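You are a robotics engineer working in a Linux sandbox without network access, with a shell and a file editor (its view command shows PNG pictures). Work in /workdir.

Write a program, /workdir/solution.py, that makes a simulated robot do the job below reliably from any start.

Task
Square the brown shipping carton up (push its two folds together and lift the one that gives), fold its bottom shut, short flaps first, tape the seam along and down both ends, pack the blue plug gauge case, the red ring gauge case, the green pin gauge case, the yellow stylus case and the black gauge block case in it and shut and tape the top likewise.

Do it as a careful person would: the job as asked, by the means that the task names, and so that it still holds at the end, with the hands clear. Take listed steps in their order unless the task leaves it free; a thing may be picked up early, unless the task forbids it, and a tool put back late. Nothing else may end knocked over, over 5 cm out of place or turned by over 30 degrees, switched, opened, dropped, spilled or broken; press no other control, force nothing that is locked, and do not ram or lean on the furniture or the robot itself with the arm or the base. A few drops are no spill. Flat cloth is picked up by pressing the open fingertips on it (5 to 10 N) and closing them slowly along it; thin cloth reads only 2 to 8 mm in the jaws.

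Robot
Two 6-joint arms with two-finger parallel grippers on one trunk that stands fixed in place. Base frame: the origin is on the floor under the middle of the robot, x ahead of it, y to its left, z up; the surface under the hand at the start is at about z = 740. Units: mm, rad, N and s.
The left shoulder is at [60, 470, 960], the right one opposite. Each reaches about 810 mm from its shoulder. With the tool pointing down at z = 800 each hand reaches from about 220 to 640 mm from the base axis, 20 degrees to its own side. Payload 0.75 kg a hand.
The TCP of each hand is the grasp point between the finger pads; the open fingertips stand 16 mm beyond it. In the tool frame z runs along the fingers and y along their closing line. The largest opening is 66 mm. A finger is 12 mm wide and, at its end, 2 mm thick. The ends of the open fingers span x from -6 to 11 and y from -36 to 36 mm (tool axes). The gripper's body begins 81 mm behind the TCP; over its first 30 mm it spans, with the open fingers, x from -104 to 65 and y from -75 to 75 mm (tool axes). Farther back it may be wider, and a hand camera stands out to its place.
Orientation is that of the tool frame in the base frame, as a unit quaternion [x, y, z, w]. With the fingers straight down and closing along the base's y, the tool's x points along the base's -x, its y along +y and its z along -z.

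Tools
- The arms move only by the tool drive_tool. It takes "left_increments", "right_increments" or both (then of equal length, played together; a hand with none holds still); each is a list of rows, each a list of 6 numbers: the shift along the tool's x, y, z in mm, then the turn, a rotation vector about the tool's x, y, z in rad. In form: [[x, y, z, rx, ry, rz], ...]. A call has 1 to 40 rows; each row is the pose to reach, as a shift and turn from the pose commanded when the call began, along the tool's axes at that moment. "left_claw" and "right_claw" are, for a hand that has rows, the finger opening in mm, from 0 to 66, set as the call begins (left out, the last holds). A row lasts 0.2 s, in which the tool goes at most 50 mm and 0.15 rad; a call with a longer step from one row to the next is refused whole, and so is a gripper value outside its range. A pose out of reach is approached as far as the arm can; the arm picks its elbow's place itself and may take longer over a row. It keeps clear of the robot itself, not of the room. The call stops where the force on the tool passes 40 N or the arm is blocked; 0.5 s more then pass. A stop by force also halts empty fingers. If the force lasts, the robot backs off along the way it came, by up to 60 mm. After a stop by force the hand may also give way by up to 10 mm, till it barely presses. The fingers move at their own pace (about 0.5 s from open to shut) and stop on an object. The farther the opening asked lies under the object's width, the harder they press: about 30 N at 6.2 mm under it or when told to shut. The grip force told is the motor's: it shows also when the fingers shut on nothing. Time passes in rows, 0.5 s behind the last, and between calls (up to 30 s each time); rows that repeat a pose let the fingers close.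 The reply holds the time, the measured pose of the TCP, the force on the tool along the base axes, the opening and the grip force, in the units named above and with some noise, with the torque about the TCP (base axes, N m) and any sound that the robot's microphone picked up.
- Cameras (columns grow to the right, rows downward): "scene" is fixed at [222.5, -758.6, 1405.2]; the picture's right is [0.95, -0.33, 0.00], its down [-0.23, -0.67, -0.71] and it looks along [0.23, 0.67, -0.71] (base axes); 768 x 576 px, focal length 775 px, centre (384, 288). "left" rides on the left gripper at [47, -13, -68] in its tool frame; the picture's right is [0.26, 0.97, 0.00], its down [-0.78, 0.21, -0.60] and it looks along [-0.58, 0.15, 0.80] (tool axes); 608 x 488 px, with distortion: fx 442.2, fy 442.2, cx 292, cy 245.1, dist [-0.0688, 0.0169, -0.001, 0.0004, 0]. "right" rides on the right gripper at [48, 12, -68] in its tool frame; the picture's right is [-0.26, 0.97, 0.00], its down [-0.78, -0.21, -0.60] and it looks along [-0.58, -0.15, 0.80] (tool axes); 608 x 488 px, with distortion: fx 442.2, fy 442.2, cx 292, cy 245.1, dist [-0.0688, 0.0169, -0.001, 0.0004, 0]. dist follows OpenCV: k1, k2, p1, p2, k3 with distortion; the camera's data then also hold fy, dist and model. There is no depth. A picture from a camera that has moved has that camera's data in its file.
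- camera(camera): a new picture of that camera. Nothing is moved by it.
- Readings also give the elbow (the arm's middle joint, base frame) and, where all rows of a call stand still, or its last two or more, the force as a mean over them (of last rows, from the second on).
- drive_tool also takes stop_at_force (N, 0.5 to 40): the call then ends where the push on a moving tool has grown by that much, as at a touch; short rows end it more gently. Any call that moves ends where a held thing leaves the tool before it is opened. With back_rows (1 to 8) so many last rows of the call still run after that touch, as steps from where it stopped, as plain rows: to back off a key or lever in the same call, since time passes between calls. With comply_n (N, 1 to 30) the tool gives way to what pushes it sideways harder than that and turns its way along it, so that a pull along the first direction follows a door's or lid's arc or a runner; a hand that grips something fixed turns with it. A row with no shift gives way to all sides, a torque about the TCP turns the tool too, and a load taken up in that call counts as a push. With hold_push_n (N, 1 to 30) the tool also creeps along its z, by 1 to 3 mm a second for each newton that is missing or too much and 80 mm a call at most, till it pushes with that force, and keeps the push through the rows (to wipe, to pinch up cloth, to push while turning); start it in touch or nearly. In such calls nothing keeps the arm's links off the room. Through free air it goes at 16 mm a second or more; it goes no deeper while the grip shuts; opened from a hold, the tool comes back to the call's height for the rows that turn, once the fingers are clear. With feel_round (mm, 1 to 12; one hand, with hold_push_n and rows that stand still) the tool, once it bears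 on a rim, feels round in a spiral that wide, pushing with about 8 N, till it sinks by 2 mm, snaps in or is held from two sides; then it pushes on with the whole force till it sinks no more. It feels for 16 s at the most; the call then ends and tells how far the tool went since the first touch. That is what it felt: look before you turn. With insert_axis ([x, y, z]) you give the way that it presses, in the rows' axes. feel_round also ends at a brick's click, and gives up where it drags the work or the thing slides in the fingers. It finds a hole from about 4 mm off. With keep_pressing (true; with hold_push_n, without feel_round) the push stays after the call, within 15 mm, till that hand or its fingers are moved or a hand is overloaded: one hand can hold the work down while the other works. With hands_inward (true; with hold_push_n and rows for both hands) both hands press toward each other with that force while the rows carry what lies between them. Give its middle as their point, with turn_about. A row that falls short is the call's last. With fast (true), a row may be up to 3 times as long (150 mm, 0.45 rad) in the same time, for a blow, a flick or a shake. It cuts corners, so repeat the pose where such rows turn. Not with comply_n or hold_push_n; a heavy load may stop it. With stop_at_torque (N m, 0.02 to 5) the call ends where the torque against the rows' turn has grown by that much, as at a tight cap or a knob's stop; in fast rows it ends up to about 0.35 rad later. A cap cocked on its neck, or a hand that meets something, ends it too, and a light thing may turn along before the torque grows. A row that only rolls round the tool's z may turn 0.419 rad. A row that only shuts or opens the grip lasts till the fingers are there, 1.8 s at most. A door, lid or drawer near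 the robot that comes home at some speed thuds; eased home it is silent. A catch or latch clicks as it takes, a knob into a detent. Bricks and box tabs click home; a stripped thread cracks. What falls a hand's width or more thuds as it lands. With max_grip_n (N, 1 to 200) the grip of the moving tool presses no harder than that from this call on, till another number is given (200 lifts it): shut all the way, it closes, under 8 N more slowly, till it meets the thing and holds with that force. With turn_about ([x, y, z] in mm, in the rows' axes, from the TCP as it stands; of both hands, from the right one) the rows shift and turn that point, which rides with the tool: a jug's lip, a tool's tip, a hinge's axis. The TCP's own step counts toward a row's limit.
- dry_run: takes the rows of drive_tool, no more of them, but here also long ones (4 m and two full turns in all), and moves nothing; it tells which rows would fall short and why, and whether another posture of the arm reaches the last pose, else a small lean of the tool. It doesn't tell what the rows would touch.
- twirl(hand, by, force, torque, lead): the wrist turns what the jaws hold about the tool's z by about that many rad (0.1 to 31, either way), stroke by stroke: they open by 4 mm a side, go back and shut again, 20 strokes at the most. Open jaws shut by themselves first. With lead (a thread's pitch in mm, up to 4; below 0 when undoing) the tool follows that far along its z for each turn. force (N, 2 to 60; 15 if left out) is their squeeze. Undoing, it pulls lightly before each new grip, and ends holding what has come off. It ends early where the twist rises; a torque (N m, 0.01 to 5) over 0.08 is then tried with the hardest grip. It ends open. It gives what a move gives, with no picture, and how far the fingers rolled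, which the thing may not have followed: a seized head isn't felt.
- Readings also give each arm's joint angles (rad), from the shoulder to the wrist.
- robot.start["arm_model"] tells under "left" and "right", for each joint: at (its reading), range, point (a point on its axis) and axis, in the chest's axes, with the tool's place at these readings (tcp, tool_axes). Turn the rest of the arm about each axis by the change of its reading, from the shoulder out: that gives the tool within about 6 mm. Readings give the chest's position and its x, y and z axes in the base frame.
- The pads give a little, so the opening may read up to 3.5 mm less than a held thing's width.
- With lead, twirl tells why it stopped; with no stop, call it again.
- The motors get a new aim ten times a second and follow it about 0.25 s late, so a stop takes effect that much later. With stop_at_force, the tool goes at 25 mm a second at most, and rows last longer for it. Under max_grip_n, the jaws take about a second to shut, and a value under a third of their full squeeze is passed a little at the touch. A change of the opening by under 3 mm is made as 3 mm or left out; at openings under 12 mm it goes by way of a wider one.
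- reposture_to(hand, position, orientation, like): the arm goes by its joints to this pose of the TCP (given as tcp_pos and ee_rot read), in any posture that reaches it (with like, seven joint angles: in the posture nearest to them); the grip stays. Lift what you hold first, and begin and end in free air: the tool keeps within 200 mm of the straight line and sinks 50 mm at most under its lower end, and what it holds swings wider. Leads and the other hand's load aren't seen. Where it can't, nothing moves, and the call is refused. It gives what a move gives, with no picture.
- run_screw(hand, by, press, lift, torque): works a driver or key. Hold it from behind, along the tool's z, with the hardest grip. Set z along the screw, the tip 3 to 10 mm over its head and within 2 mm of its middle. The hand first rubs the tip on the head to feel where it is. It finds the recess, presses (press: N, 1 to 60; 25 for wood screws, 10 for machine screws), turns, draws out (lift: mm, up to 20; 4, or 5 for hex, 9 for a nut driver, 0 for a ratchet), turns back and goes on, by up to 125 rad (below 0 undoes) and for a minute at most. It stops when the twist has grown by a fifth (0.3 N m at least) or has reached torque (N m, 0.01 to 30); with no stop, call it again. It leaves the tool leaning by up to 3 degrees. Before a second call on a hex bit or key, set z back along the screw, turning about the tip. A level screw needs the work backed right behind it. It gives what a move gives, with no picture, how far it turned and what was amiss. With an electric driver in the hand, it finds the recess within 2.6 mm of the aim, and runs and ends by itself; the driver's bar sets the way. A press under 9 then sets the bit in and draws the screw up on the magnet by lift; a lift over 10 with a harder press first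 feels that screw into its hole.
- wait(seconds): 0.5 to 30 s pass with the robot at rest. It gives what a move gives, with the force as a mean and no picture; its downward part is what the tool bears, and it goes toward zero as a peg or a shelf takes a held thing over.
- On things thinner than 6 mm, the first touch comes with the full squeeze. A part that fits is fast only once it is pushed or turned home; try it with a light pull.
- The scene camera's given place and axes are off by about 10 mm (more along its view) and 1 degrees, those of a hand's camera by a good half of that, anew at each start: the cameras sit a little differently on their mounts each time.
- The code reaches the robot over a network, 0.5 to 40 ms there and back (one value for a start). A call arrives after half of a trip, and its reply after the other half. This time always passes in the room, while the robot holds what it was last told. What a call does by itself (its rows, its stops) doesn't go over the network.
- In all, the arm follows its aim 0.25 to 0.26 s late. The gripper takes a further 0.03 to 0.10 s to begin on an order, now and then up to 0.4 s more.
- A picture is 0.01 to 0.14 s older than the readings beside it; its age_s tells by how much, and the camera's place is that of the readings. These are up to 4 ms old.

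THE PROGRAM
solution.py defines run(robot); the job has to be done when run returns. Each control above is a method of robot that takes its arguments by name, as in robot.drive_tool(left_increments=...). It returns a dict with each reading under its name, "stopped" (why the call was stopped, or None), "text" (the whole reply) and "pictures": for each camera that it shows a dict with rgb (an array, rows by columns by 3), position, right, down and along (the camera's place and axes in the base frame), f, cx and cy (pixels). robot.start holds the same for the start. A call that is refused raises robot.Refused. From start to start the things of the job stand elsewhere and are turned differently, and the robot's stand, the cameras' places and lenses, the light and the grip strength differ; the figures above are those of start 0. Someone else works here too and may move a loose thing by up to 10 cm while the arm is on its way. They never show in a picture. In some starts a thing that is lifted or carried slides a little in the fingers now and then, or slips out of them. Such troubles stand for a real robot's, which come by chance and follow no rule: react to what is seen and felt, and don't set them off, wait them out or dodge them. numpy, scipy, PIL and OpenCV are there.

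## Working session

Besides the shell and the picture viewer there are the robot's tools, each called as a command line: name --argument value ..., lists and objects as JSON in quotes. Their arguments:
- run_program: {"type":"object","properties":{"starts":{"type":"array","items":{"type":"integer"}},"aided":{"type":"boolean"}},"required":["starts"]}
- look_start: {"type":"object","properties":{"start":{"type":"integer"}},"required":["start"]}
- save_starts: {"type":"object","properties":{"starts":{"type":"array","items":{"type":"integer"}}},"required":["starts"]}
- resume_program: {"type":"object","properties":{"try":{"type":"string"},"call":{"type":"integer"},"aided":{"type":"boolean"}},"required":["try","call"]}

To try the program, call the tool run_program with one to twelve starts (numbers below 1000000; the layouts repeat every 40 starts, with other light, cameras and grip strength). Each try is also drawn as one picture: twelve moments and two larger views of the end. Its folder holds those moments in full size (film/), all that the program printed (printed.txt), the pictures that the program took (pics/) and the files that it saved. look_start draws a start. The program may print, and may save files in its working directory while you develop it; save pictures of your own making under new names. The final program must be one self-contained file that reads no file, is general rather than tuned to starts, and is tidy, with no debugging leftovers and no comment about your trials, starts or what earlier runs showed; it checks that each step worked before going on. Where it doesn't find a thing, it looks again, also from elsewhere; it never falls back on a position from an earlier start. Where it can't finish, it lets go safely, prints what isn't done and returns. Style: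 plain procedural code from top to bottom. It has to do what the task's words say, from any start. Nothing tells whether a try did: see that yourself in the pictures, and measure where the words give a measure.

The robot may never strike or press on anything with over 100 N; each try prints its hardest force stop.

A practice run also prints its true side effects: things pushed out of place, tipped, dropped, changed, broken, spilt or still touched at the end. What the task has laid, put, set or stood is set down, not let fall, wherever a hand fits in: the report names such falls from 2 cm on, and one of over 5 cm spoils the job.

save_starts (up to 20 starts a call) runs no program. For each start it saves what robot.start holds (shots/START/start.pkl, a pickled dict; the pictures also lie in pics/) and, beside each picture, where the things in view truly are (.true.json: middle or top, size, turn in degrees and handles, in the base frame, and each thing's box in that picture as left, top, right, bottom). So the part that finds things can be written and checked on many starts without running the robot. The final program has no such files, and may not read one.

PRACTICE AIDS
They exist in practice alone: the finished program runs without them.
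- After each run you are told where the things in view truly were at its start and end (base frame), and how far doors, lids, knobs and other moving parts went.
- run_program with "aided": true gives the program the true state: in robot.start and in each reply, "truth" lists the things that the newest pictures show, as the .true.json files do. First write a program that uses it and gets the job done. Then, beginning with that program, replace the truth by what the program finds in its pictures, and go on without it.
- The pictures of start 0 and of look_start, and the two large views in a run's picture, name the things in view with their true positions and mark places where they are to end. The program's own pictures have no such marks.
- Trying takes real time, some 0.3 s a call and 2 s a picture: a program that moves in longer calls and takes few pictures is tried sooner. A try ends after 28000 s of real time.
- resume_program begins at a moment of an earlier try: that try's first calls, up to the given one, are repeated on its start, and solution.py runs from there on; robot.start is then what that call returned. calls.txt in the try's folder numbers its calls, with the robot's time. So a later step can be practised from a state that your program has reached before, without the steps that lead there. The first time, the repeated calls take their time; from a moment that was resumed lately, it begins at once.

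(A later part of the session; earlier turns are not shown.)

```bash
cd /workdir; ls -la . dev tmp; wc -l dev/*.py; cat z.sh t.sh
```

```text
.:
total 80
drwxr-xr-x 10 agent agent 4096 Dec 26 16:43 .
drwxr-xr-x 22 root  root  4096 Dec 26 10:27 ..
drwx------  3 agent agent 4096 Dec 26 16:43 .config
drwxr-xr-x  3 agent agent 4096 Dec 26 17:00 dev
-rwxr-xr-x  1 agent agent   58 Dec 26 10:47 last.sh
drwxr-xr-x  2 agent agent 4096 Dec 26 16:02 old
drwxr-xr-x  2 agent agent 4096 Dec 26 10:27 pics
-rwxr-xr-x  1 agent agent  106 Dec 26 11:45 pr.sh
drwxr-xr-x 82 agent agent 4096 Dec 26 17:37 runs
drwxr-xr-x 42 agent agent 4096 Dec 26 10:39 shots
-rw-r--r--  1 agent agent 1298 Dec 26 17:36 solution.py
drwxr-xr-x  3 agent agent 4096 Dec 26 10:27 start0
-rwxr-xr-x  1 agent agent  168 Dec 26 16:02 t.sh
drwxr-xr-x  2 agent agent 4096 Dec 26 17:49 tmp
-rwxr-xr-x  1 agent agent   62 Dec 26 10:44 x.sh
-rwxr-xr-x  1 agent agent  231 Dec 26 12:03 y.sh
-rwxr-xr-x  1 agent agent  211 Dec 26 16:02 z.sh

dev:
total 124
drwxr-xr-x  3 agent agent  4096 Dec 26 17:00 .
drwxr-xr-x 10 agent agent  4096 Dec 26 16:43 ..
drwxr-xr-x  2 agent agent  4096 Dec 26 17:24 __pycache__
-rw-r--r--  1 agent agent  5596 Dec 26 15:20 aid.py
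-rw-r--r--  1 agent agent  1364 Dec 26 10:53 cam.py
-rw-r--r--  1 agent agent   153 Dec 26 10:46 head.py
-rw-r--r--  1 agent agent  5237 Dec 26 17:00 hx.py
-rw-r--r--  1 agent agent 24256 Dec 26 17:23 job.py
-rw-r--r--  1 agent agent  2142 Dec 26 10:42 kin.py
-rw-r--r--  1 agent agent  7920 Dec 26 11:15 lib.py
-rw-r--r--  1 agent agent 13951 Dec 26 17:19 mo.py
-rw-r--r--  1 agent agent   937 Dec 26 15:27 off.py
-rw-r--r--  1 agent agent 15746 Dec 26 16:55 see.py
-rw-r--r--  1 agent agent 14016 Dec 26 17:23 ways.py

tmp:
total 309072
drwxr-xr-x  2 agent agent      4096 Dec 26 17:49 .
drwxr-xr-x 10 agent agent      4096 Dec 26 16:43 ..
-rw-r--r--  1 agent agent   1413521 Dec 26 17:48 a.png
-rw-r--r--  1 agent agent    103093 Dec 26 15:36 a1.png
-rw-r--r--  1 agent agent    104693 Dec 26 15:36 a2.png
-rw-r--r--  1 agent agent     57339 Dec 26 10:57 acc_left.png
-rw-r--r--  1 agent agent     52915 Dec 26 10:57 acc_right.png
-rw-r--r--  1 agent agent   3851762 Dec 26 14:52 b.png
-rw-r--r--  1 agent agent      2882 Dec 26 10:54 ba.py
-rw-r--r--  1 agent agent  99823307 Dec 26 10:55 ba_008_start38.pkl
-rw-r--r--  1 agent agent       811 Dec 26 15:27 cal.py
-rw-r--r--  1 agent agent     11215 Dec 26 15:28 cal_056_start13.pkl
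-rw-r--r--  1 agent agent     16519 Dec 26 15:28 cal_056_start15.pkl
-rw-r--r--  1 agent agent     13975 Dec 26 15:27 cal_056_start22.pkl
-rw-r--r--  1 agent agent      9727 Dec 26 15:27 cal_056_start27.pkl
-rw-r--r--  1 agent agent      6847 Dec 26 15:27 cal_056_start7.pkl
-rw-r--r--  1 agent agent     10543 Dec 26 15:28 cal_056_start9.pkl
-rw-r--r--  1 agent agent     18775 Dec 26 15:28 cal_058_start113.pkl
-rw-r--r--  1 agent agent     11935 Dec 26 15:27 cal_058_start47.pkl
-rw-r--r--  1 agent agent     15175 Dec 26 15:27 cal_058_start58.pkl
-rw-r--r--  1 agent agent     19855 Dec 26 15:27 cal_058_start69.pkl
-rw-r--r--  1 agent agent     19519 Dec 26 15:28 cal_058_start83.pkl
-rw-r--r--  1 agent agent     16879 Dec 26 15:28 cal_058_start91.pkl
-rw-r--r--  1 agent agent      2014 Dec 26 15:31 col.py
-rw-r--r--  1 agent agent       716 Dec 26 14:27 cone.py
-rw-r--r--  1 agent agent       600 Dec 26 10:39 crop.py
-rw-r--r--  1 agent agent       664 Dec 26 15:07 d2.py
-rw-r--r--  1 agent agent      3897 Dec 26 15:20 design.py
-rw-r--r--  1 agent agent      2195 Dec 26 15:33 det.py
-rw-r--r--  1 agent agent      2025 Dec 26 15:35 det2.py
-rw-r--r--  1 agent agent      1128 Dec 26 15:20 dl.txt
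-rw-r--r--  1 agent agent      1390 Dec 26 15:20 dr.txt
-rw-r--r--  1 agent agent       275 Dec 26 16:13 e1.py
-rw-r--r--  1 agent agent       422 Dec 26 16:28 e2.py
-rw-r--r--  1 agent agent       227 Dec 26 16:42 e3.py
-rw-r--r--  1 agent agent      2721 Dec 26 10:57 err.py
-rw-r--r--  1 agent agent   1151036 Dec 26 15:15 f70.pkl
-rw-r--r--  1 agent agent       648 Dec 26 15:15 f70.py
-rw-r--r--  1 agent agent      1580 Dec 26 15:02 fit.py
-rw-r--r--  1 agent agent      1969 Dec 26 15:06 fit2.py
-rw-r--r--  1 agent agent      1737 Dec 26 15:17 fit3.py
-rw-r--r--  1 agent agent    489319 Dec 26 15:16 g70.pkl
-rw-r--r--  1 agent agent      1738 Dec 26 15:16 g70.py
-rw-r--r--  1 agent agent      1202 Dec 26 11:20 grip.py
-rw-r--r--  1 agent agent      1395 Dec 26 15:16 h70.py
-rw-r--r--  1 agent agent      1576 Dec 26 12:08 j2.py
-rw-r--r--  1 agent agent    144848 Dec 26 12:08 jd.npy
-rw-r--r--  1 agent agent       573 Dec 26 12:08 jl.py
-rw-r--r--  1 agent agent       281 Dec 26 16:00 l3.py
-rw-r--r--  1 agent agent      1064 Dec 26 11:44 lay.py
-rw-r--r--  1 agent agent      1554 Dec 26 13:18 lay2.py
-rw-r--r--  1 agent agent    166571 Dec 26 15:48 layouts.pkl
-rw-r--r--  1 agent agent   3664039 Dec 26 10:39 m0.png
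-rw-r--r--  1 agent agent   3674192 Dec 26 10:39 m20.png
-rw-r--r--  1 agent agent       959 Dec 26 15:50 maps.py
-rw-r--r--  1 agent agent      1139 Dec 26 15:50 maps2.py
-rw-r--r--  1 agent agent     12015 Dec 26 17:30 mock.log
-rw-r--r--  1 agent agent      3495 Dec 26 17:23 mock.py
-rw-r--r--  1 agent agent       501 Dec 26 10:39 mont.py
-rw-r--r--  1 agent agent       680 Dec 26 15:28 mos.py
-rw-r--r--  1 agent agent       410 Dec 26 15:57 o1
-rw-r--r--  1 agent agent       175 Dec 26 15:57 o2
-rw-r--r--  1 agent agent      1144 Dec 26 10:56 orth.py
-rw-r--r--  1 agent agent      1052 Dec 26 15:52 p1.py
-rw-r--r--  1 agent agent      1289 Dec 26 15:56 p2.py
-rw-r--r--  1 agent agent       862 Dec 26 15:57 p3.py
-rw-r--r--  1 agent agent       389 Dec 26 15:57 p4.py
-rw-r--r--  1 agent agent       639 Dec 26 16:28 p5.py
-rw-r--r--  1 agent agent      2204 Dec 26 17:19 p6.py
-rw-r--r--  1 agent agent       268 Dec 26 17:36 p7.py
-rw-r--r--  1 agent agent       490 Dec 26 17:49 p8.py
-rw-r--r--  1 agent agent      2448 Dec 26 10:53 sfm.py
-rw-r--r--  1 agent agent 100474380 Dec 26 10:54 sfm_008_start38.pkl
-rw-r--r--  1 agent agent     88732 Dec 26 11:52 stiff.pkl
-rw-r--r--  1 agent agent      1770 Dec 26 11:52 stiff.py
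-rw-r--r--  1 agent agent      2103 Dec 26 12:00 stiff2.py
-rw-r--r--  1 agent agent      1929 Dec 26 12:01 stiff3.py
-rw-r--r--  1 agent agent      1574 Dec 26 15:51 style.py
-rw-r--r--  1 agent agent      1600 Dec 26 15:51 style2.py
-rw-r--r--  1 agent agent       633 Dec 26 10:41 tile.py
-rw-r--r--  1 agent agent    476203 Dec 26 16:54 top.log
-rw-r--r--  1 agent agent       271 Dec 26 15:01 tr.py
-rw-r--r--  1 agent agent     69498 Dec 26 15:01 tr_056_start13.pkl
-rw-r--r--  1 agent agent    103578 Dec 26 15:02 tr_056_start15.pkl
-rw-r--r--  1 agent agent     80818 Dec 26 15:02 tr_056_start22.pkl
-rw-r--r--  1 agent agent     62818 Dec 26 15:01 tr_056_start27.pkl
-rw-r--r--  1 agent agent     38098 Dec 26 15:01 tr_056_start7.pkl
-rw-r--r--  1 agent agent     68978 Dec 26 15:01 tr_056_start9.pkl
-rw-r--r--  1 agent agent  99823307 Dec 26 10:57 true38.pkl
-rw-r--r--  1 agent agent       396 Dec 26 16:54 v1.py
-rw-r--r--  1 agent agent      1395 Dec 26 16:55 v2.py
-rw-r--r--  1 agent agent       192 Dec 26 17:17 v3.py
-rw-r--r--  1 agent agent      1100 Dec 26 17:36 v4.py
-rw-r--r--  1 agent agent       753 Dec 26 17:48 v5.py
-rw-r--r--  1 agent agent      1224 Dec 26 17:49 v6.py
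-rw-r--r--  1 agent agent      2713 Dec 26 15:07 v70.txt
-rw-r--r--  1 agent agent       847 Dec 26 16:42 vw.py
-rw-r--r--  1 agent agent      1558 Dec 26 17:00 world.py
  108 dev/aid.py
   19 dev/cam.py
    6 dev/head.py
   94 dev/hx.py
  517 dev/job.py
   47 dev/kin.py
  141 dev/lib.py
  330 dev/mo.py
   22 dev/off.py
  308 dev/see.py
  272 dev/ways.py
 1864 total
#!/bin/bash
# z.sh last [run call]  : writes the development solution.py
echo "import sys; sys.path.insert(0,'/workdir/dev')
from hx import *
def run(robot): go(robot,$1${2:+,('$2',$3)})" > /workdir/solution.py
#!/bin/bash
# t.sh run-prefix [grep pattern] [width]
for d in /workdir/runs/$1*; do echo "--- $(basename $d)"; grep -E "${2:-.}" $d/trace.txt | cut -c1-${3:-210}; done
```

```bash
cd /workdir; cat dev/mo.py
```

```text
import numpy as np
from scipy.spatial.transform import Rotation

X, Y, Z = np.eye(3)
rad = np.radians
HANDS = ('left', 'right')
SIDE = {'left': -1.0, 'right': 1.0}
SHOULDER = {'left': np.array([60., 470., 960.]), 'right': np.array([60., -470., 960.])}
UPPER, FORE, WRIST = np.hypot(60, 300), 300., 199.8
BEND = np.arctan2(60, 300)
LIMITS = np.array([[-3.0, 3.0], [-1.77, 1.19], [0.1, 3.05], [-3.0, 3.0], [0.2, 2.16], [-3.0, 3.0]])
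FLANGE = np.array([[0, 0, 1.], [0, 1, 0], [-1, 0, 0]])
STIFFNESS = np.array([165., 200., 330., 70., 130., 16.])
SAG = np.array([0, 0.0027, 0.0014, 0.007, 0.004, 0])
FRICTION = np.array([0.003, 0.0072, 0.0075, 0.003, 0.004, 0.003])
GEARING = np.array([0.0003, 0.0015, 0.0002, 0.0005, 0.0005, 0])
HAND_BALLS = [[0, -55, -92, 26], [0, 55, -92, 26], [0, 0, -95, 36], [60, -15, -68, 16], [60, 15, -68, 16], [60, 0, -90, 28],
              [-55, 0, -117, 33], [-88, 0, -117, 33], [0, 0, -145, 42], [0, 0, -200, 48]]
S = {}


class Trouble(Exception):
    pass


def unit(v):
    v = np.asarray(v, float)
    return v / np.linalg.norm(v)


def mat(r):
    return Rotation.from_rotvec(r).as_matrix()


def rot(axis, angle):
    x, y, z = unit(axis)
    K = np.array([[0, -z, y], [z, 0, -x], [-y, x, 0]])
    return np.eye(3) + np.sin(angle) * K + (1 - np.cos(angle)) * K @ K


def rotvec(R):
    return Rotation.from_matrix(R).as_rotvec()


def frame(z, x):
    z = unit(z)
    x = unit(np.asarray(x, float) - np.dot(x, z) * z)
    return np.column_stack([x, np.cross(z, x), z])


def chain(hand, q):
    s, (foot, G) = SIDE[hand], S[hand]['foot']
    A = G @ rot(Z, s * q[0])
    elbow = foot + A @ rot(Y, q[1]) @ [60., 0, 300.]
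    B = A @ rot(Y, q[1] + q[2] - np.pi / 2)
    wrist = elbow + B[:, 0] * FORE
    C = B @ rot(X, s * q[3])
    D = C @ rot(Y, q[4])
    R = D @ rot(X, s * q[5]) @ FLANGE
    points = np.array([foot, foot, elbow, wrist, wrist, wrist])
    axes = np.array([s * G[:, 2], A[:, 1], A[:, 1], s * B[:, 0], C[:, 1], s * D[:, 0]])
    return wrist + R[:, 2] * WRIST, R, points, axes


def fk(hand, q):
    return chain(hand, q)[:2]


def ik(hand, p, R):
    s, (foot, G) = SIDE[hand], S[hand]['foot']
    w = (np.asarray(p) - R[:, 2] * WRIST - foot) @ G
    d = min(np.linalg.norm(w), UPPER + FORE - 0.001)
    q1 = np.arctan2(w[1], w[0])
    q2 = np.arctan2(np.hypot(w[0], w[1]), w[2]) - np.arccos((UPPER**2 + d * d - FORE**2) / (2 * UPPER * d)) - BEND
    q3 = np.pi - np.arccos((UPPER**2 + FORE**2 - d * d) / (2 * UPPER * FORE)) + BEND
    M = (G @ rot(Z, q1) @ rot(Y, q2 + q3 - np.pi / 2)).T @ R @ FLANGE.T
    return np.array([s * q1, q2, q3, s * np.arctan2(M[1, 0], -M[2, 0]), np.arccos(np.clip(M[0, 0], -1, 1)),
                     s * np.arctan2(M[0, 1], M[0, 2])])


def spare_reach(hand, p, R):
    return UPPER + FORE - 2 - np.linalg.norm(p - R[:, 2] * WRIST - S[hand]['foot'][0])


def margin(hand, p, R):
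    """How many mm of reach an arm has to spare in a pose; 0.01 rad to a joint's limit counts as 1 mm."""
    q = ik(hand, p, R) - S[hand]['offset']
    return min(100 * (q - LIMITS[:, 0]).min(), 100 * (LIMITS[:, 1] - q).min(), spare_reach(hand, p, R))


def reachable(hand, p, R, push=(0, 0, 0)):
    """This pose, leaned a few degrees about the tip if the arm falls short of it."""
    tip = p + R @ S[hand]['tip']
    for _ in range(24):
        if spare_reach(hand, p, R) < 0:
            R = rot(np.cross(p - R[:, 2] * WRIST - tip, SHOULDER[hand] - tip), rad(0.5)) @ R
            p = tip - R @ S[hand]['tip']
    return p, R, np.asarray(push, float)


def torques(points, axes, at, force):
    return np.sum(np.cross((at - points) / 1000, force) * axes, axis=1)


def weight_torques(hand, q):
    p, R, points, axes = chain(hand, q)
    g = torques(points, axes, points[3] + 100 * R[:, 2], 9.8 * Z)
    g[:3] += torques(points, axes, (points[2] + points[3]) / 2, 7.8 * Z)[:3]
    g[:2] += torques(points, axes, (points[0] + points[2]) / 2, 9.8 * Z)[:2]
    return g


def call(name, **arguments):
    reply = getattr(S['robot'], name)(**arguments)
    S['now'].update(reply)
    S['heard'] += str(reply.get('heard', ''))
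    return reply


def width(hand):
    return S['now'][hand + '_gripper_width']


def reading(hand):
    return np.array(S['now'][hand + '_tcp_pos'], float), Rotation.from_quat(S['now'][hand + '_ee_rot']).as_matrix()


def joints(hand):
    (p, R), (foot, G) = reading(hand), S[hand]['foot']
    return ik(hand, foot + G @ (p - SHOULDER[hand]), G @ R) + S[hand]['offset']


def pose(hand):
    return fk(hand, joints(hand))


def goal(hand):
    return fk(hand, S[hand]['q'])


def restart(hand):
    """Commands the arm to stay where it is, so that its commanded pose is known again."""
    S[hand].update(q=joints(hand), slip=np.zeros(6), trim=np.zeros(6))
    p, R = S[hand]['sent'] = command(hand, S[hand]['q'], np.zeros(3))
    call('reposture_to', hand=hand, position=p.tolist(), orientation=Rotation.from_matrix(R).as_quat().tolist(),
         like=list(S['now'][hand + '_joint angles']))


def command(hand, q, push):
    """The pose to send so that the soft, rubbing joints come to q while the tool pushes with this force."""
    arm = S[hand]
    arm['slip'] = np.clip(arm['slip'] + (q - arm['q']) / 0.004, -1, 1)
    arm['q'], arm['push'] = q, push
    p, R, points, axes = chain(hand, q)
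    load = torques(points, axes, p + R @ arm['tip'], push)
    if arm['load'] is not None:
        load += torques(points, axes, p + R @ arm['load'][1], arm['load'][0] * Z)
    g = weight_torques(hand, q)
    give = load / STIFFNESS + SAG * g + (FRICTION + GEARING * np.abs(g + load)) * arm['slip']
    (p, R), (foot, G) = fk(hand, q - arm['offset'] + give + arm['trim']), arm['foot']
    return SHOULDER[hand] + (p - foot) @ G, G.T @ R


def play(tracks, **options):
    """tracks: for each hand a list of (joint angles, push), one for each row."""
    poses = {h: [S[h]['sent']] for h in tracks}
    for row in zip(*tracks.values()):
        steps = {h: (*poses[h][-1], *command(h, *aim)) for h, aim in zip(tracks, row)}
        n = int(max(max(np.linalg.norm(p1 - p0) / 48, np.linalg.norm(rotvec(R1 @ R0.T)) / 0.145) for p0, R0, p1, R1 in steps.values())) + 1
        for h, (p0, R0, p1, R1) in steps.items():
            poses[h] += [(p0 + t * (p1 - p0), mat(t * rotvec(R1 @ R0.T)) @ R0) for t in np.arange(1, n + 1) / n]
    for first in range(1, len(poses[h]), 40):
        arguments = dict(options)
        for hand, way in poses.items():
            p0, R0 = way[first - 1]
            arguments[hand + '_increments'] = [np.r_[R0.T @ (p - p0), rotvec(R0.T @ R)].tolist() for p, R in way[first:first + 40]]
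            S[hand]['sent'] = way[first:first + 40][-1]
        stopped = call('drive_tool', **arguments)['stopped']
        if stopped:
            for hand in tracks:
                restart(hand)
            raise Trouble(stopped)


def move(left=None, right=None, speed=25., turn=0.1, hold=0, by_joints=False, **options):
    """Takes the hands through lists of (position, axes) or (position, axes, push)."""
    ways = {h: [(*goal(h), S[h]['push'])] + [reachable(h, *pose) for pose in way] for h, way in (('left', left), ('right', right)) if way}
    if any(spare_reach(h, *pose[:2]) < -2 for h in ways for pose in ways[h]):
        raise Trouble('an arm does not reach that far')
    tracks = {h: [] for h in ways}
    for i in range(len(next(iter(ways.values()))) - 1):
        def between(h, t):
            (p0, R0, f0), (p1, R1, f1) = ways[h][i:i + 2]
            if by_joints:
                return (1 - t) * ik(h, p0, R0) + t * ik(h, p1, R1), f0 + t * (f1 - f0)
            return ik(h, p0 + t * (p1 - p0), mat(t * rotvec(R1 @ R0.T)) @ R0), f0 + t * (f1 - f0)
        need = 0
        for h in ways:
            P = [fk(h, between(h, t)[0]) for t in np.linspace(0, 1, 7)]
            need = max(need, np.linalg.norm(ways[h][i + 1][2] - ways[h][i][2]) / 6,
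                       *[6 * max(np.linalg.norm(b[0] - a[0]) / speed, np.linalg.norm(rotvec(b[1] @ a[1].T)) / turn) for a, b in zip(P, P[1:])])
        n = int(need) + 1
        for h in ways:
            tracks[h] += [between(h, (j + 1) / n) for j in range(n)]
    for h, track in tracks.items():
        Q = np.array([S[h]['q']] + [t[0] for t in track]) - S[h]['offset']
        if np.any(Q[1:] < LIMITS[:, 0] - 0.03) or np.any(Q[1:] > LIMITS[:, 1] + 0.02) or np.abs(np.diff(Q, axis=0)).max() > 1:
            raise Trouble(f'the {h} arm cannot go there {Q.min(0).round(2)} {Q.max(0).round(2)}')
        track += [track[-1]] * hold
    play(tracks, **options)


def settle(*hands, within=1.5):
    for _ in range(3):
        off = [h for h in hands if np.linalg.norm(np.subtract(*[p + R @ S[h]['tip'] for p, R in (pose(h), goal(h))])) > within]
        if not off:
            return
        for h in off:
            miss = S[h]['q'] - joints(h)
            short = miss * S[h]['slip'] > 0
            S[h]['trim'] = S[h]['trim'] + np.clip(miss, -0.02, 0.02) * np.where(short, 1, 0.5)
            S[h]['slip'] = np.where(np.abs(miss) > 0.002, np.sign(miss), S[h]['slip'])
        play({h: [(S[h]['q'], S[h]['push'])] for h in off})


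def balls(hand, q, opening):
    """Spheres (x, y, z, radius) that wrap the hand, its load and the forearm."""
    p, R, points, _ = chain(hand, q)
    local = np.array([[2, s * (opening / 2 + out), z, r] for s in (-1, 1) for out, z, r in ((2, 8, 9), (8, -20, 17), (12, -50, 22))]
                     + HAND_BALLS + S[hand]['held'], float)
    forearm = [np.r_[points[3] + t * (points[2] - points[3]), 45] for t in (0.25, 0.5, 0.75, 1)]
    return np.vstack([np.c_[p + local[:, :3] @ R.T, local[:, 3]], forearm])


def distances(points, skip=()):
    """From each point to each of the boxes that wrap the known things."""
    boxes = [box for name, boxes in S['things'].items() if name not in skip for box in boxes]
    centres, axes, halves = (np.array(column) for column in zip(*boxes))
    d = np.abs(np.einsum('nbi,bij->nbj', points[:, None] - centres, axes)) - halves
    return np.linalg.norm(np.maximum(d, 0), axis=2) + np.minimum(d.max(axis=2), 0)


def gaps(hand, q, opening):
    """From each sphere of an arm to each sphere of the other arm and to each known thing."""
    B, other = balls(hand, q, opening), S['other arm']
    return np.hstack([np.linalg.norm(B[:, None, :3] - other[:, :3], axis=2) - other[:, 3], distances(B[:, :3])]) - B[:, 3:]


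def mind_other(hand):
    other = HANDS[hand == 'left']
    S['other arm'] = balls(other, S[other]['q'], width(other))


def room(ways, opening=66, skip=('carton', 'table')):
    """Yields how many mm the arms have to spare along these ways."""
    poses = [(hand, *pose[:2]) for hand, way in ways.items() for pose in way]
    for hand, p, R in poses:
        yield margin(hand, p, R)
    for hand, p, R in poses:
        B = balls(hand, ik(hand, p, R), opening)
        yield (distances(B[:, :3], skip) - B[:, 3:]).min()


def choose(options, rooms, enough=15):
    """Of (cost, option) pairs the option that is best by its least room minus its cost."""
    best, chosen = -np.inf, None
    for cost, option in sorted(options, key=lambda pair: pair[0]):
        least = enough
        if least - cost <= best:
            break
        for spare in rooms(option):
            least = min(least, spare)
            if least < 0 or least - cost <= best:
                break
        else:
            best, chosen = least - cost, option
    return chosen


def length(a, b):
    """About how many mm an arm sweeps between two postures."""
    return np.abs((b - a) * [450, 450, 350, 120, 220, 90]).sum()


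def travel(hand, to, opening=None, **options):
    """Takes one hand to a pose round everything that is known to stand in the way."""
    mind_other(hand)
    if opening is not None:
        options[hand + '_claw'] = opening
    first, last, opening = S[hand]['q'], ik(hand, *reachable(hand, *to)[:2]), max(width(hand), opening or 0)
    need = np.minimum(np.minimum(gaps(hand, first, opening), gaps(hand, last, opening)) - 4, 25)

    def free(a, b):
        steps = np.linspace(0, 1, int(length(a, b) / 30) + 3)[1:]
        return all((gaps(hand, a + t * (b - a), opening) >= need).all() for t in steps[np.argsort(np.abs(steps - 0.5))])

    rng = np.random.default_rng(0)
    nodes, ways = [first], [[]]
    ends, backs = [last], [[last]]
    way = [last] if free(first, last) else None
    for spread in np.repeat([0.15, 0.3, 0.5, 0.8], 4):
        if way:
            break
        tries = first + rng.uniform(-0.1, 1.1, (25, 1)) * (last - first) + rng.normal(size=(25, 6)) * spread - [0, spread / 2, 0, 0, 0, 0]
        for q in sorted(np.clip(tries, LIMITS[:, 0] + [0.1, 0.1, 0.4, 0.1, 0.1, 0.1], LIMITS[:, 1] - 0.1), key=lambda q: length(first, q) + length(q, last)):
            if (gaps(hand, q, opening) < need).any():
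                continue
            i, j = (next((k for k in np.argsort([length(n, q) for n in tree])[:3] if free(tree[k], q)), None) for tree in (nodes, ends))
            if i is not None and j is not None:
                way = ways[i] + [q] + backs[j]
                break
            if i is not None:
                nodes.append(q), ways.append(ways[i] + [q])
            if j is not None:
                ends.append(q), backs.append([q] + backs[j])
    if not way:
        raise Trouble(f'no free way for the {hand} arm')
    move(**{hand: [fk(hand, q) for q in way]}, by_joints=True, **{'speed': 40, 'turn': 0.14, **options})


def trust(hand, errors):
    """Takes on the errors of the joint readings (6), of the camera's mount (3 + 3) and of the arm's foot (3 + 2)."""
    S[hand].update(offset=errors[:6], mount=(errors[6:9], mat(errors[9:12])), foot=(SHOULDER[hand] + errors[12:15], mat([*errors[15:], 0])))


def begin(robot):
    S.update(robot=robot, now=dict(robot.start), things={}, heard='')
    for hand in HANDS:
        S[hand] = dict(tip=np.array([2., 0, 16]), load=None, held=[])
        trust(hand, np.zeros(17))
```

```bash
cd /workdir; cat dev/see.py
```

```text
import cv2
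from scipy.ndimage import map_coordinates
from scipy.optimize import least_squares
from scipy.sparse import coo_matrix
from scipy.sparse.csgraph import connected_components
from mo import *

TABLE = 740.
LEVELS = np.array([TABLE, TABLE + 12.8])
HEIGHTS = dict(side=TABLE + 83.5, flaps=TABLE + 131, bottom=TABLE + 52.3)
CASES = dict(blue=(90, 36, 28), red=(48, 48, 30), green=(52, 48, 32), yellow=(75, 36, 26), black=(50, 40, 28))
PIVOT = np.array([0, 0, 11.5])
ANY = (-180, 180)
COLOURS = dict(brown=((38, 72), (0.19, 9), (0.15, 9)), red=((-25, 22), (0.25, 9), (0.15, 9)), yellow=((69, 105), (0.25, 9), (0.2, 9)),
               green=((120, 180), (0.15, 9), (0.12, 9)), blue=((-150, -105), (0.22, 9), (0.15, 9)), black=(ANY, (0, 0.15), (0.62, 9)),
               grey=(ANY, (0, 0.25), (0.2, 0.68)), white=(ANY, (0, 0.12), (0.7, 9)))


def snap(hand):
    picture = call('camera', camera=hand)['pictures'][hand]
    p, R = reading(hand)
    axes = Rotation.from_matrix(np.column_stack([picture['right'], picture['down'], picture['along']])).as_matrix()
    return aim(dict(hand=hand, rgb=picture['rgb'], q=joints(hand) - S[hand]['offset'], mount=(R.T @ (picture['position'] - p), R.T @ axes),
                    focal=np.array([picture['f'], picture['fy']]), centre=np.array([picture['cx'], picture['cy']]), dist=picture['dist']))


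def learn_camera(hand, views):
    """Which pixels the fingers leave clear, and which colour the bare table has in this camera."""
    pictures = np.array([v['rgb'] for v in views if v['hand'] == hand])
    pixels = pictures[:, ::8, ::8].reshape(-1, 3).astype(np.float32)
    pixels = pixels[pixels.max(axis=1) < 250]
    pixels = pixels[pixels[:, 2] > np.percentile(pixels[:, 2], 75)]
    S[hand].update(clear=cv2.erode(np.uint8(np.sort(pictures.max(axis=3), axis=0)[-2] > 90) * 255, np.ones((7, 7))),
                   white=np.median(pixels / pixels[:, 1:2], axis=0), lens=next(v['mount'] for v in views if v['hand'] == hand))


def aim(view):
    arm = S[view['hand']]
    p, R = fk(view['hand'], view['q'] + arm['offset'])
    view['eye'], view['axes'] = p + R @ (view['mount'][0] + arm['mount'][0]), R @ view['mount'][1] @ arm['mount'][1]
    return view


def project(view, points):
    c = (np.asarray(points) - view['eye']) @ view['axes']
    n = c[..., :2] / np.maximum(c[..., 2:], 1)
    r = np.minimum((n * n).sum(axis=-1, keepdims=True), 2)
    k1, k2, p1, p2, _ = view['dist']
    return (n * (1 + r * (k1 + r * k2) + 2 * (n @ [p2, p1])[..., None]) + r * [p2, p1]) * view['focal'] + view['centre']


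def sample(view, image, points):
    pixels = project(view, points).astype(np.float32)
    return cv2.remap(image, pixels[..., 0], pixels[..., 1], cv2.INTER_LINEAR)


def grid(low, high, step, z):
    x, y = np.meshgrid(np.arange(low[0], high[0], step), np.arange(low[1], high[1], step), indexing='ij')
    return np.dstack([x, y, np.full_like(x, z)])


def features(view):
    """Distinct spots of a picture as seen from above: their places on the table, rays in the camera's axes, and looks."""
    middle = view['eye'] + view['axes'][:, 2] * (TABLE - view['eye'][2]) / view['axes'][2, 2]
    points = grid(middle - 350, middle + 350, 0.7, TABLE + 5)
    grey = cv2.GaussianBlur(cv2.cvtColor(view['rgb'], cv2.COLOR_RGB2GRAY), (0, 0), 0.6)
    inside = cv2.erode(sample(view, S[view['hand']]['clear'], points), np.ones((9, 9)))
    spots, looks = cv2.SIFT_create(1500, contrastThreshold=0.012).detectAndCompute(sample(view, grey, points), inside)
    places = points[0, 0] + np.array([[s.pt[1], s.pt[0], 0] for s in spots]) * 0.7
    rays = (places - view['eye']) @ view['axes']
    return places, rays / np.linalg.norm(rays, axis=1, keepdims=True), looks


def matches(views):
    """For all spots their view and ray; the pairs of spots that look alike; and which pairs lie in one plane."""
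    found = [features(v) for v in views]
    first = np.cumsum([0] + [len(f[0]) for f in found])
    pairs, flat = [], []
    for i, (places, _, looks) in enumerate(found):
        for j in range(i):
            alike = np.array([(a.queryIdx, a.trainIdx) for a, b in cv2.BFMatcher().knnMatch(looks, found[j][2], k=2)
                              if a.distance < 0.78 * b.distance and np.linalg.norm(places[a.queryIdx] - found[j][0][a.trainIdx]) < 160])
            if len(alike) >= 12:
                good = cv2.findHomography(places[alike[:, 0], :2], found[j][0][alike[:, 1], :2], cv2.RANSAC, 4.0)[1].ravel() > 0
                pairs += list(alike + first[[i, j]])
                flat += list(good & (good.sum() >= 10))
    return np.repeat(np.arange(len(views)), np.diff(first)), np.vstack([f[1] for f in found]), np.array(pairs), np.array(flat)


def triangulate(views, seen, rays, spot):
    """The points that the rays meet in, and by how many pixels each ray misses its point."""
    eyes = np.array([v['eye'] for v in views])[seen]
    rays = np.einsum('nij,nj->ni', np.array([v['axes'] for v in views])[seen], rays)
    across = np.eye(3) - rays[:, :, None] * rays[:, None]
    gather = coo_matrix((np.ones(len(spot)), (spot, np.arange(len(spot))))).tocsr()
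    points = np.linalg.solve((gather @ across.reshape(-1, 9)).reshape(-1, 3, 3) + 1e-9 * np.eye(3),
                             (gather @ np.einsum('nij,nj->ni', across, eyes))[..., None])[..., 0]
    d = points[spot] - eyes
    return points, np.cross(rays, d) / np.linalg.norm(d, axis=1, keepdims=True) * views[0]['focal'][0]


def calibrate(views):
    """Finds the errors of both arms that make all views agree."""
    spread = np.array([0.04] * 6 + [6.] * 3 + [0.01] * 3 + [3.] * 3 + [0.006] * 2)
    seen, rays, pairs, good = matches(views)
    x = np.zeros(34)

    def meet(x, sightings):
        for hand, errors in zip(HANDS, x.reshape(2, 17) * spread):
            trust(hand, errors)
        return triangulate([aim(v) for v in views], *sightings)

    def misses(x):
        points, miss = meet(x, sightings)
        return np.r_[(miss * weight[spot, None]).ravel(), (points[:, 2] - level) * pull, x * 0.7]

    for scales in ((30, 10, 4, 2), (2, 1.2, 1, 1)):
        spot = connected_components(coo_matrix((np.ones(good.sum()), pairs[good].T), shape=(len(seen),) * 2))[1]
        keep = np.bincount(spot)[spot] >= 3
        spot = np.unique(spot[keep], return_inverse=True)[1]
        sightings = seen[keep], rays[keep], spot
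        for scale in scales:
            points, miss = meet(x, sightings)
            worst = np.zeros(len(points))
            np.maximum.at(worst, spot, np.linalg.norm(miss, axis=1))
            weight = 1 / np.sqrt(1 + (worst / scale) ** 4)
            off = points[:, 2, None] - LEVELS
            off -= max(np.arange(-7, 7, 0.25), key=lambda dz: weight @ np.exp(-((off - dz) / 1.5) ** 2).sum(axis=1))
            level = LEVELS[np.abs(off).argmin(axis=1)]
            pull = 0.25 * weight * (np.abs(off).min(axis=1) < 1.8) * (scale < 2)
            x = least_squares(misses, x, max_nfev=3).x
        miss = meet(x, (seen[pairs].ravel(), rays[pairs].reshape(-1, 3), np.repeat(np.arange(len(pairs)), 2)))[1]
        good = np.linalg.norm(miss[::2], axis=1) < 0.9
    if np.mean(worst < 2) < 0.6:
        raise Trouble('the pictures do not agree with each other')
    meet(x, sightings)


def tints(view):
    """Hue in degrees, colourfulness and lightness of each pixel, with the bare table as white."""
    if 'tints' not in view:
        rgb = cv2.GaussianBlur(view['rgb'].astype(np.float32), (0, 0), 0.9) / S[view['hand']]['white']
        a, b = np.log((rgb[..., 0] + 8) / (rgb[..., 1] + 8)), np.log((rgb[..., 1] + 8) / (rgb[..., 2] + 8))
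        light = rgb.max(axis=2)
        view['tints'] = np.degrees(np.arctan2(b, a)), np.hypot(a, b), light / max(np.percentile(light, 97), 190)
    return view['tints']


def filled(mask):
    return cv2.drawContours(mask, cv2.findContours(mask, cv2.RETR_EXTERNAL, cv2.CHAIN_APPROX_SIMPLE)[0], -1, 1, -1)


def patch(view, colour):
    """Where a picture shows this colour, and where it can be told at all."""
    hue, strength, light = tints(view)
    hues, strengths, lights = COLOURS[colour]
    mask = np.uint8((hue >= hues[0]) & (hue <= hues[1]) & (strength >= strengths[0]) & (strength <= strengths[1]) & (light >= lights[0]) & (light <= lights[1]))
    known = S[view['hand']]['clear'] // 255 if colour in ('black', 'grey', 'white') else np.uint8((light > 0.36) | (mask > 0))
    mask = cv2.morphologyEx(cv2.morphologyEx(mask & known, cv2.MORPH_OPEN, np.ones((2, 2))), cv2.MORPH_CLOSE, np.ones((5, 5)))
    if colour == 'black':
        mask = dark_labels(mask, np.uint8((strength < 0.15) & (light < 0.58)))
    elif colour not in ('brown', 'white'):
        mask = filled(mask)
    return mask, cv2.erode(cv2.morphologyEx(known | mask, cv2.MORPH_OPEN, np.ones((5, 5))), np.ones((7, 7)), borderValue=0)


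def dark_labels(white, dark):
    """The white labels that have a dark, colourless rim: the black case is known by its label."""
    labels = np.zeros_like(white)
    for outline in cv2.findContours(white, cv2.RETR_LIST, cv2.CHAIN_APPROX_SIMPLE)[0]:
        if 100 < cv2.contourArea(outline) < 15000:
            label = cv2.fillConvexPoly(np.zeros_like(white), cv2.convexHull(outline), 1)
            if white[label > 0].mean() > 0.5 and dark[cv2.dilate(label, np.ones((7, 7))) > cv2.dilate(label, np.ones((3, 3)))].mean() > 0.85:
                labels |= label
    return labels


def overview(views, colour, points):
    """For points in the room, the share of the views in which they have this colour."""
    votes = sum(sample(v, np.float32(np.dstack([m * k, k])), points) for v in views for m, k in [patch(v, colour)])
    return votes[..., 0] / np.maximum(votes[..., 1], 0.9)


def block(centre, axes, half):
    corners = np.array([[-1, -1], [1, -1], [1, 1], [-1, 1], ])
    return [centre + (np.insert(corners, k, s, axis=1) * half) @ axes.T for k in range(3) for s in (-1, 1)]


def rims(faces, n=12):
    """Points all round the rim of each face."""
    return np.array([f if len(f) > 4 else (f[:, None] + (np.roll(f, -1, axis=0) - f)[:, None] * np.arange(n)[:, None] / n).reshape(-1, 3) for f in faces])


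def search(share, points, shape, yaws):
    """The place and turn at which a shape, seen from above, covers a colour best and has none of it round about."""
    step = points[1, 0, 0] - points[0, 0, 0]
    best = []
    for yaw in yaws:
        outline = rims(shape([0, 0, yaw]))[..., 1::-1] / step
        n = int(np.abs(outline).max()) + 8
        inside = np.zeros((2 * n + 1, 2 * n + 1), np.float32)
        for face in outline:
            cv2.fillPoly(inside, [np.int32(np.round(face + n))], 1)
        around = cv2.dilate(inside, np.ones((13, 13))) - cv2.dilate(inside, np.ones((3, 3)))
        score = cv2.filter2D(np.float32(share), -1, inside / inside.sum() - around / around.sum(), borderType=cv2.BORDER_CONSTANT)
        best.append((score.max(), *points.reshape(-1, 3)[score.argmax(), :2], yaw))
    return np.array(max(best)[1:]), max(best)[0]


def fit(views, colour, shape, guess, spread, reach=25):
    """Moves a shape till its outline lies on the outline of a colour. Returns its figures and the share of the outline that agrees."""
    maps = []
    for view in views:
        mask, known = patch(view, colour)
        far = cv2.distanceTransform(1 - (cv2.morphologyEx(mask, cv2.MORPH_GRADIENT, cv2.getStructuringElement(cv2.MORPH_CROSS, (3, 3))) & known), cv2.DIST_L2, 5)
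        maps.append((view, np.minimum(far + 0.5, 200) * (1 - 2. * mask), known))

    def misses(x):
        points = rims(shape(guess + x * spread))
        return np.r_[np.concatenate([map_coordinates(far, project(v, points[on]).T[::-1], order=1, mode='nearest') for (v, far, _), on in zip(maps, chosen)]), x]

    x = np.zeros(len(guess))
    for scale in np.maximum(reach / 2.5 ** np.arange(5), 1.5):
        points, chosen = rims(shape(guess + x * spread)), []
        for view, _, known in maps:
            pixels = np.int32(np.round(project(view, points)))
            drawn = np.zeros_like(known)
            for face in pixels:
                cv2.fillPoly(drawn, [face], 1)
            drawn = filled(cv2.morphologyEx(drawn, cv2.MORPH_CLOSE, np.ones((9, 9))))
            rim = known & (1 - cv2.erode(drawn, np.ones((3, 3))))
            chosen.append(rim[np.clip(pixels[..., 1], 0, len(rim) - 1), np.clip(pixels[..., 0], 0, rim.shape[1] - 1)] > 0)
        if sum(on.sum() for on in chosen) < 12:
            return guess, 0.
        x = least_squares(misses, x, loss='cauchy', f_scale=scale, bounds=(-3, 3), max_nfev=8).x
    return guess + x * spread, np.mean(np.abs(misses(x)[:-len(x)]) < 3)


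def level(x, z):
    return np.array([x[0], x[1], z]), rot(Z, x[2])


def carton_faces(middle, axes, shear, upper, lower):
    """Walls and flaps of the carton. The flaps' angles run near, left, far, right."""
    w, u, v = axes.T
    wall = w * np.sin(shear) - u * np.cos(shear)
    corners = [middle + 80 * a * wall + 115 * b * u for a, b in ((-1, -1), (-1, 1), (1, 1), (1, -1))]
    faces = []
    for i, (t, high) in enumerate(zip((u, wall, -u, -wall), (50.5, 47, 50.5, 47))):
        a, b, out = corners[i], corners[(i + 1) % 4], np.cross(v, t)
        faces.append(np.array([a - 3 * t - high * v, b + 3 * t - high * v, b + 3 * t + high * v, a - 3 * t + high * v]) + 3.5 * out)
        for up, angle in ((v, upper[i]), (-v, lower)):
            flap = 80 * (up * np.cos(angle) - out * np.sin(angle))
            faces.append(np.array([a + t, b - t, b - t + flap, a + t + flap]) + high * up + 1.75 * (out * (1 + np.cos(angle)) + up * np.sin(angle)))
    return faces


def carton_shape(x):
    """x: place, turn, the angle between the walls, and the angles of the four flaps that are being worked on."""
    middle, axes = level(x, HEIGHTS[S['rests on']])
    if S['rests on'] == 'side':
        middle, axes = middle - 80 * (1 - np.sin(x[3])) * Z, axes @ rot(Y, -np.pi / 2)
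    return carton_faces(middle, axes, x[3], x[4:], np.pi / 2 * (S['rests on'] == 'bottom'))


def flat_shape(x):
    return carton_shape(np.r_[x, rad(2), np.zeros(4)])


def tray_shape(x):
    return block(*level(x, TABLE + 8), np.array([135, 95, 8]))


def case_shape(colour, floor=TABLE + 4):
    half = np.array(CASES[colour]) / 2
    if colour == 'black':
        return lambda x: block(*level(x, floor + 2 * half[2]), np.array([21, 10.5, 0]))[-1:]
    return lambda x: block(*level(x, floor + half[2]), half)


def gun_faces(origin, axes):
    """The red parts of the tape gun, about the middle of its roll at the height of the handle's middle."""
    a = np.arange(48) * np.pi / 24
    return block(origin + axes @ [-124, -26, 0], axes, np.array([64, 11, 15])) + [origin + np.c_[37 * np.cos(a), 37 * np.sin(a), 27 + 0 * a] @ axes.T]


def gun_shape(x):
    return gun_faces(*level(x, TABLE + 29))


def held_axes(swing, rock):
    """The gun's axes in the tool's frame, when it has swung about the closing line and rocked between the fingers."""
    return rot(Y, rad(swing)) @ rot(X, rad(rock)) @ np.column_stack([Z, Y, -X])


def held_shape(x):
    """x: swing, the roller's distance along the gun and to its side, and rock."""
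    axes = held_axes(x[0], x[3])
    return gun_faces(PIVOT + axes @ [x[1] - 106, 26, x[2]], axes)


def find(views, colour, shape, z, low, high, yaws=range(-90, 90, 6)):
    """Place and turn of a thing that lies between two corners, or None."""
    points = grid((max(low[0], S['edge'] - 140 * (colour == 'brown')), low[1]), high, 2.5, z)
    guess, score = search(overview(views, colour, points), points, shape, rad(yaws))
    x, agrees = fit(views, colour, shape, guess, np.array([15, 15, 0.2]))
    S['dbg'] = score, agrees
    return x if score > 0.25 and agrees > 0.55 else None
```

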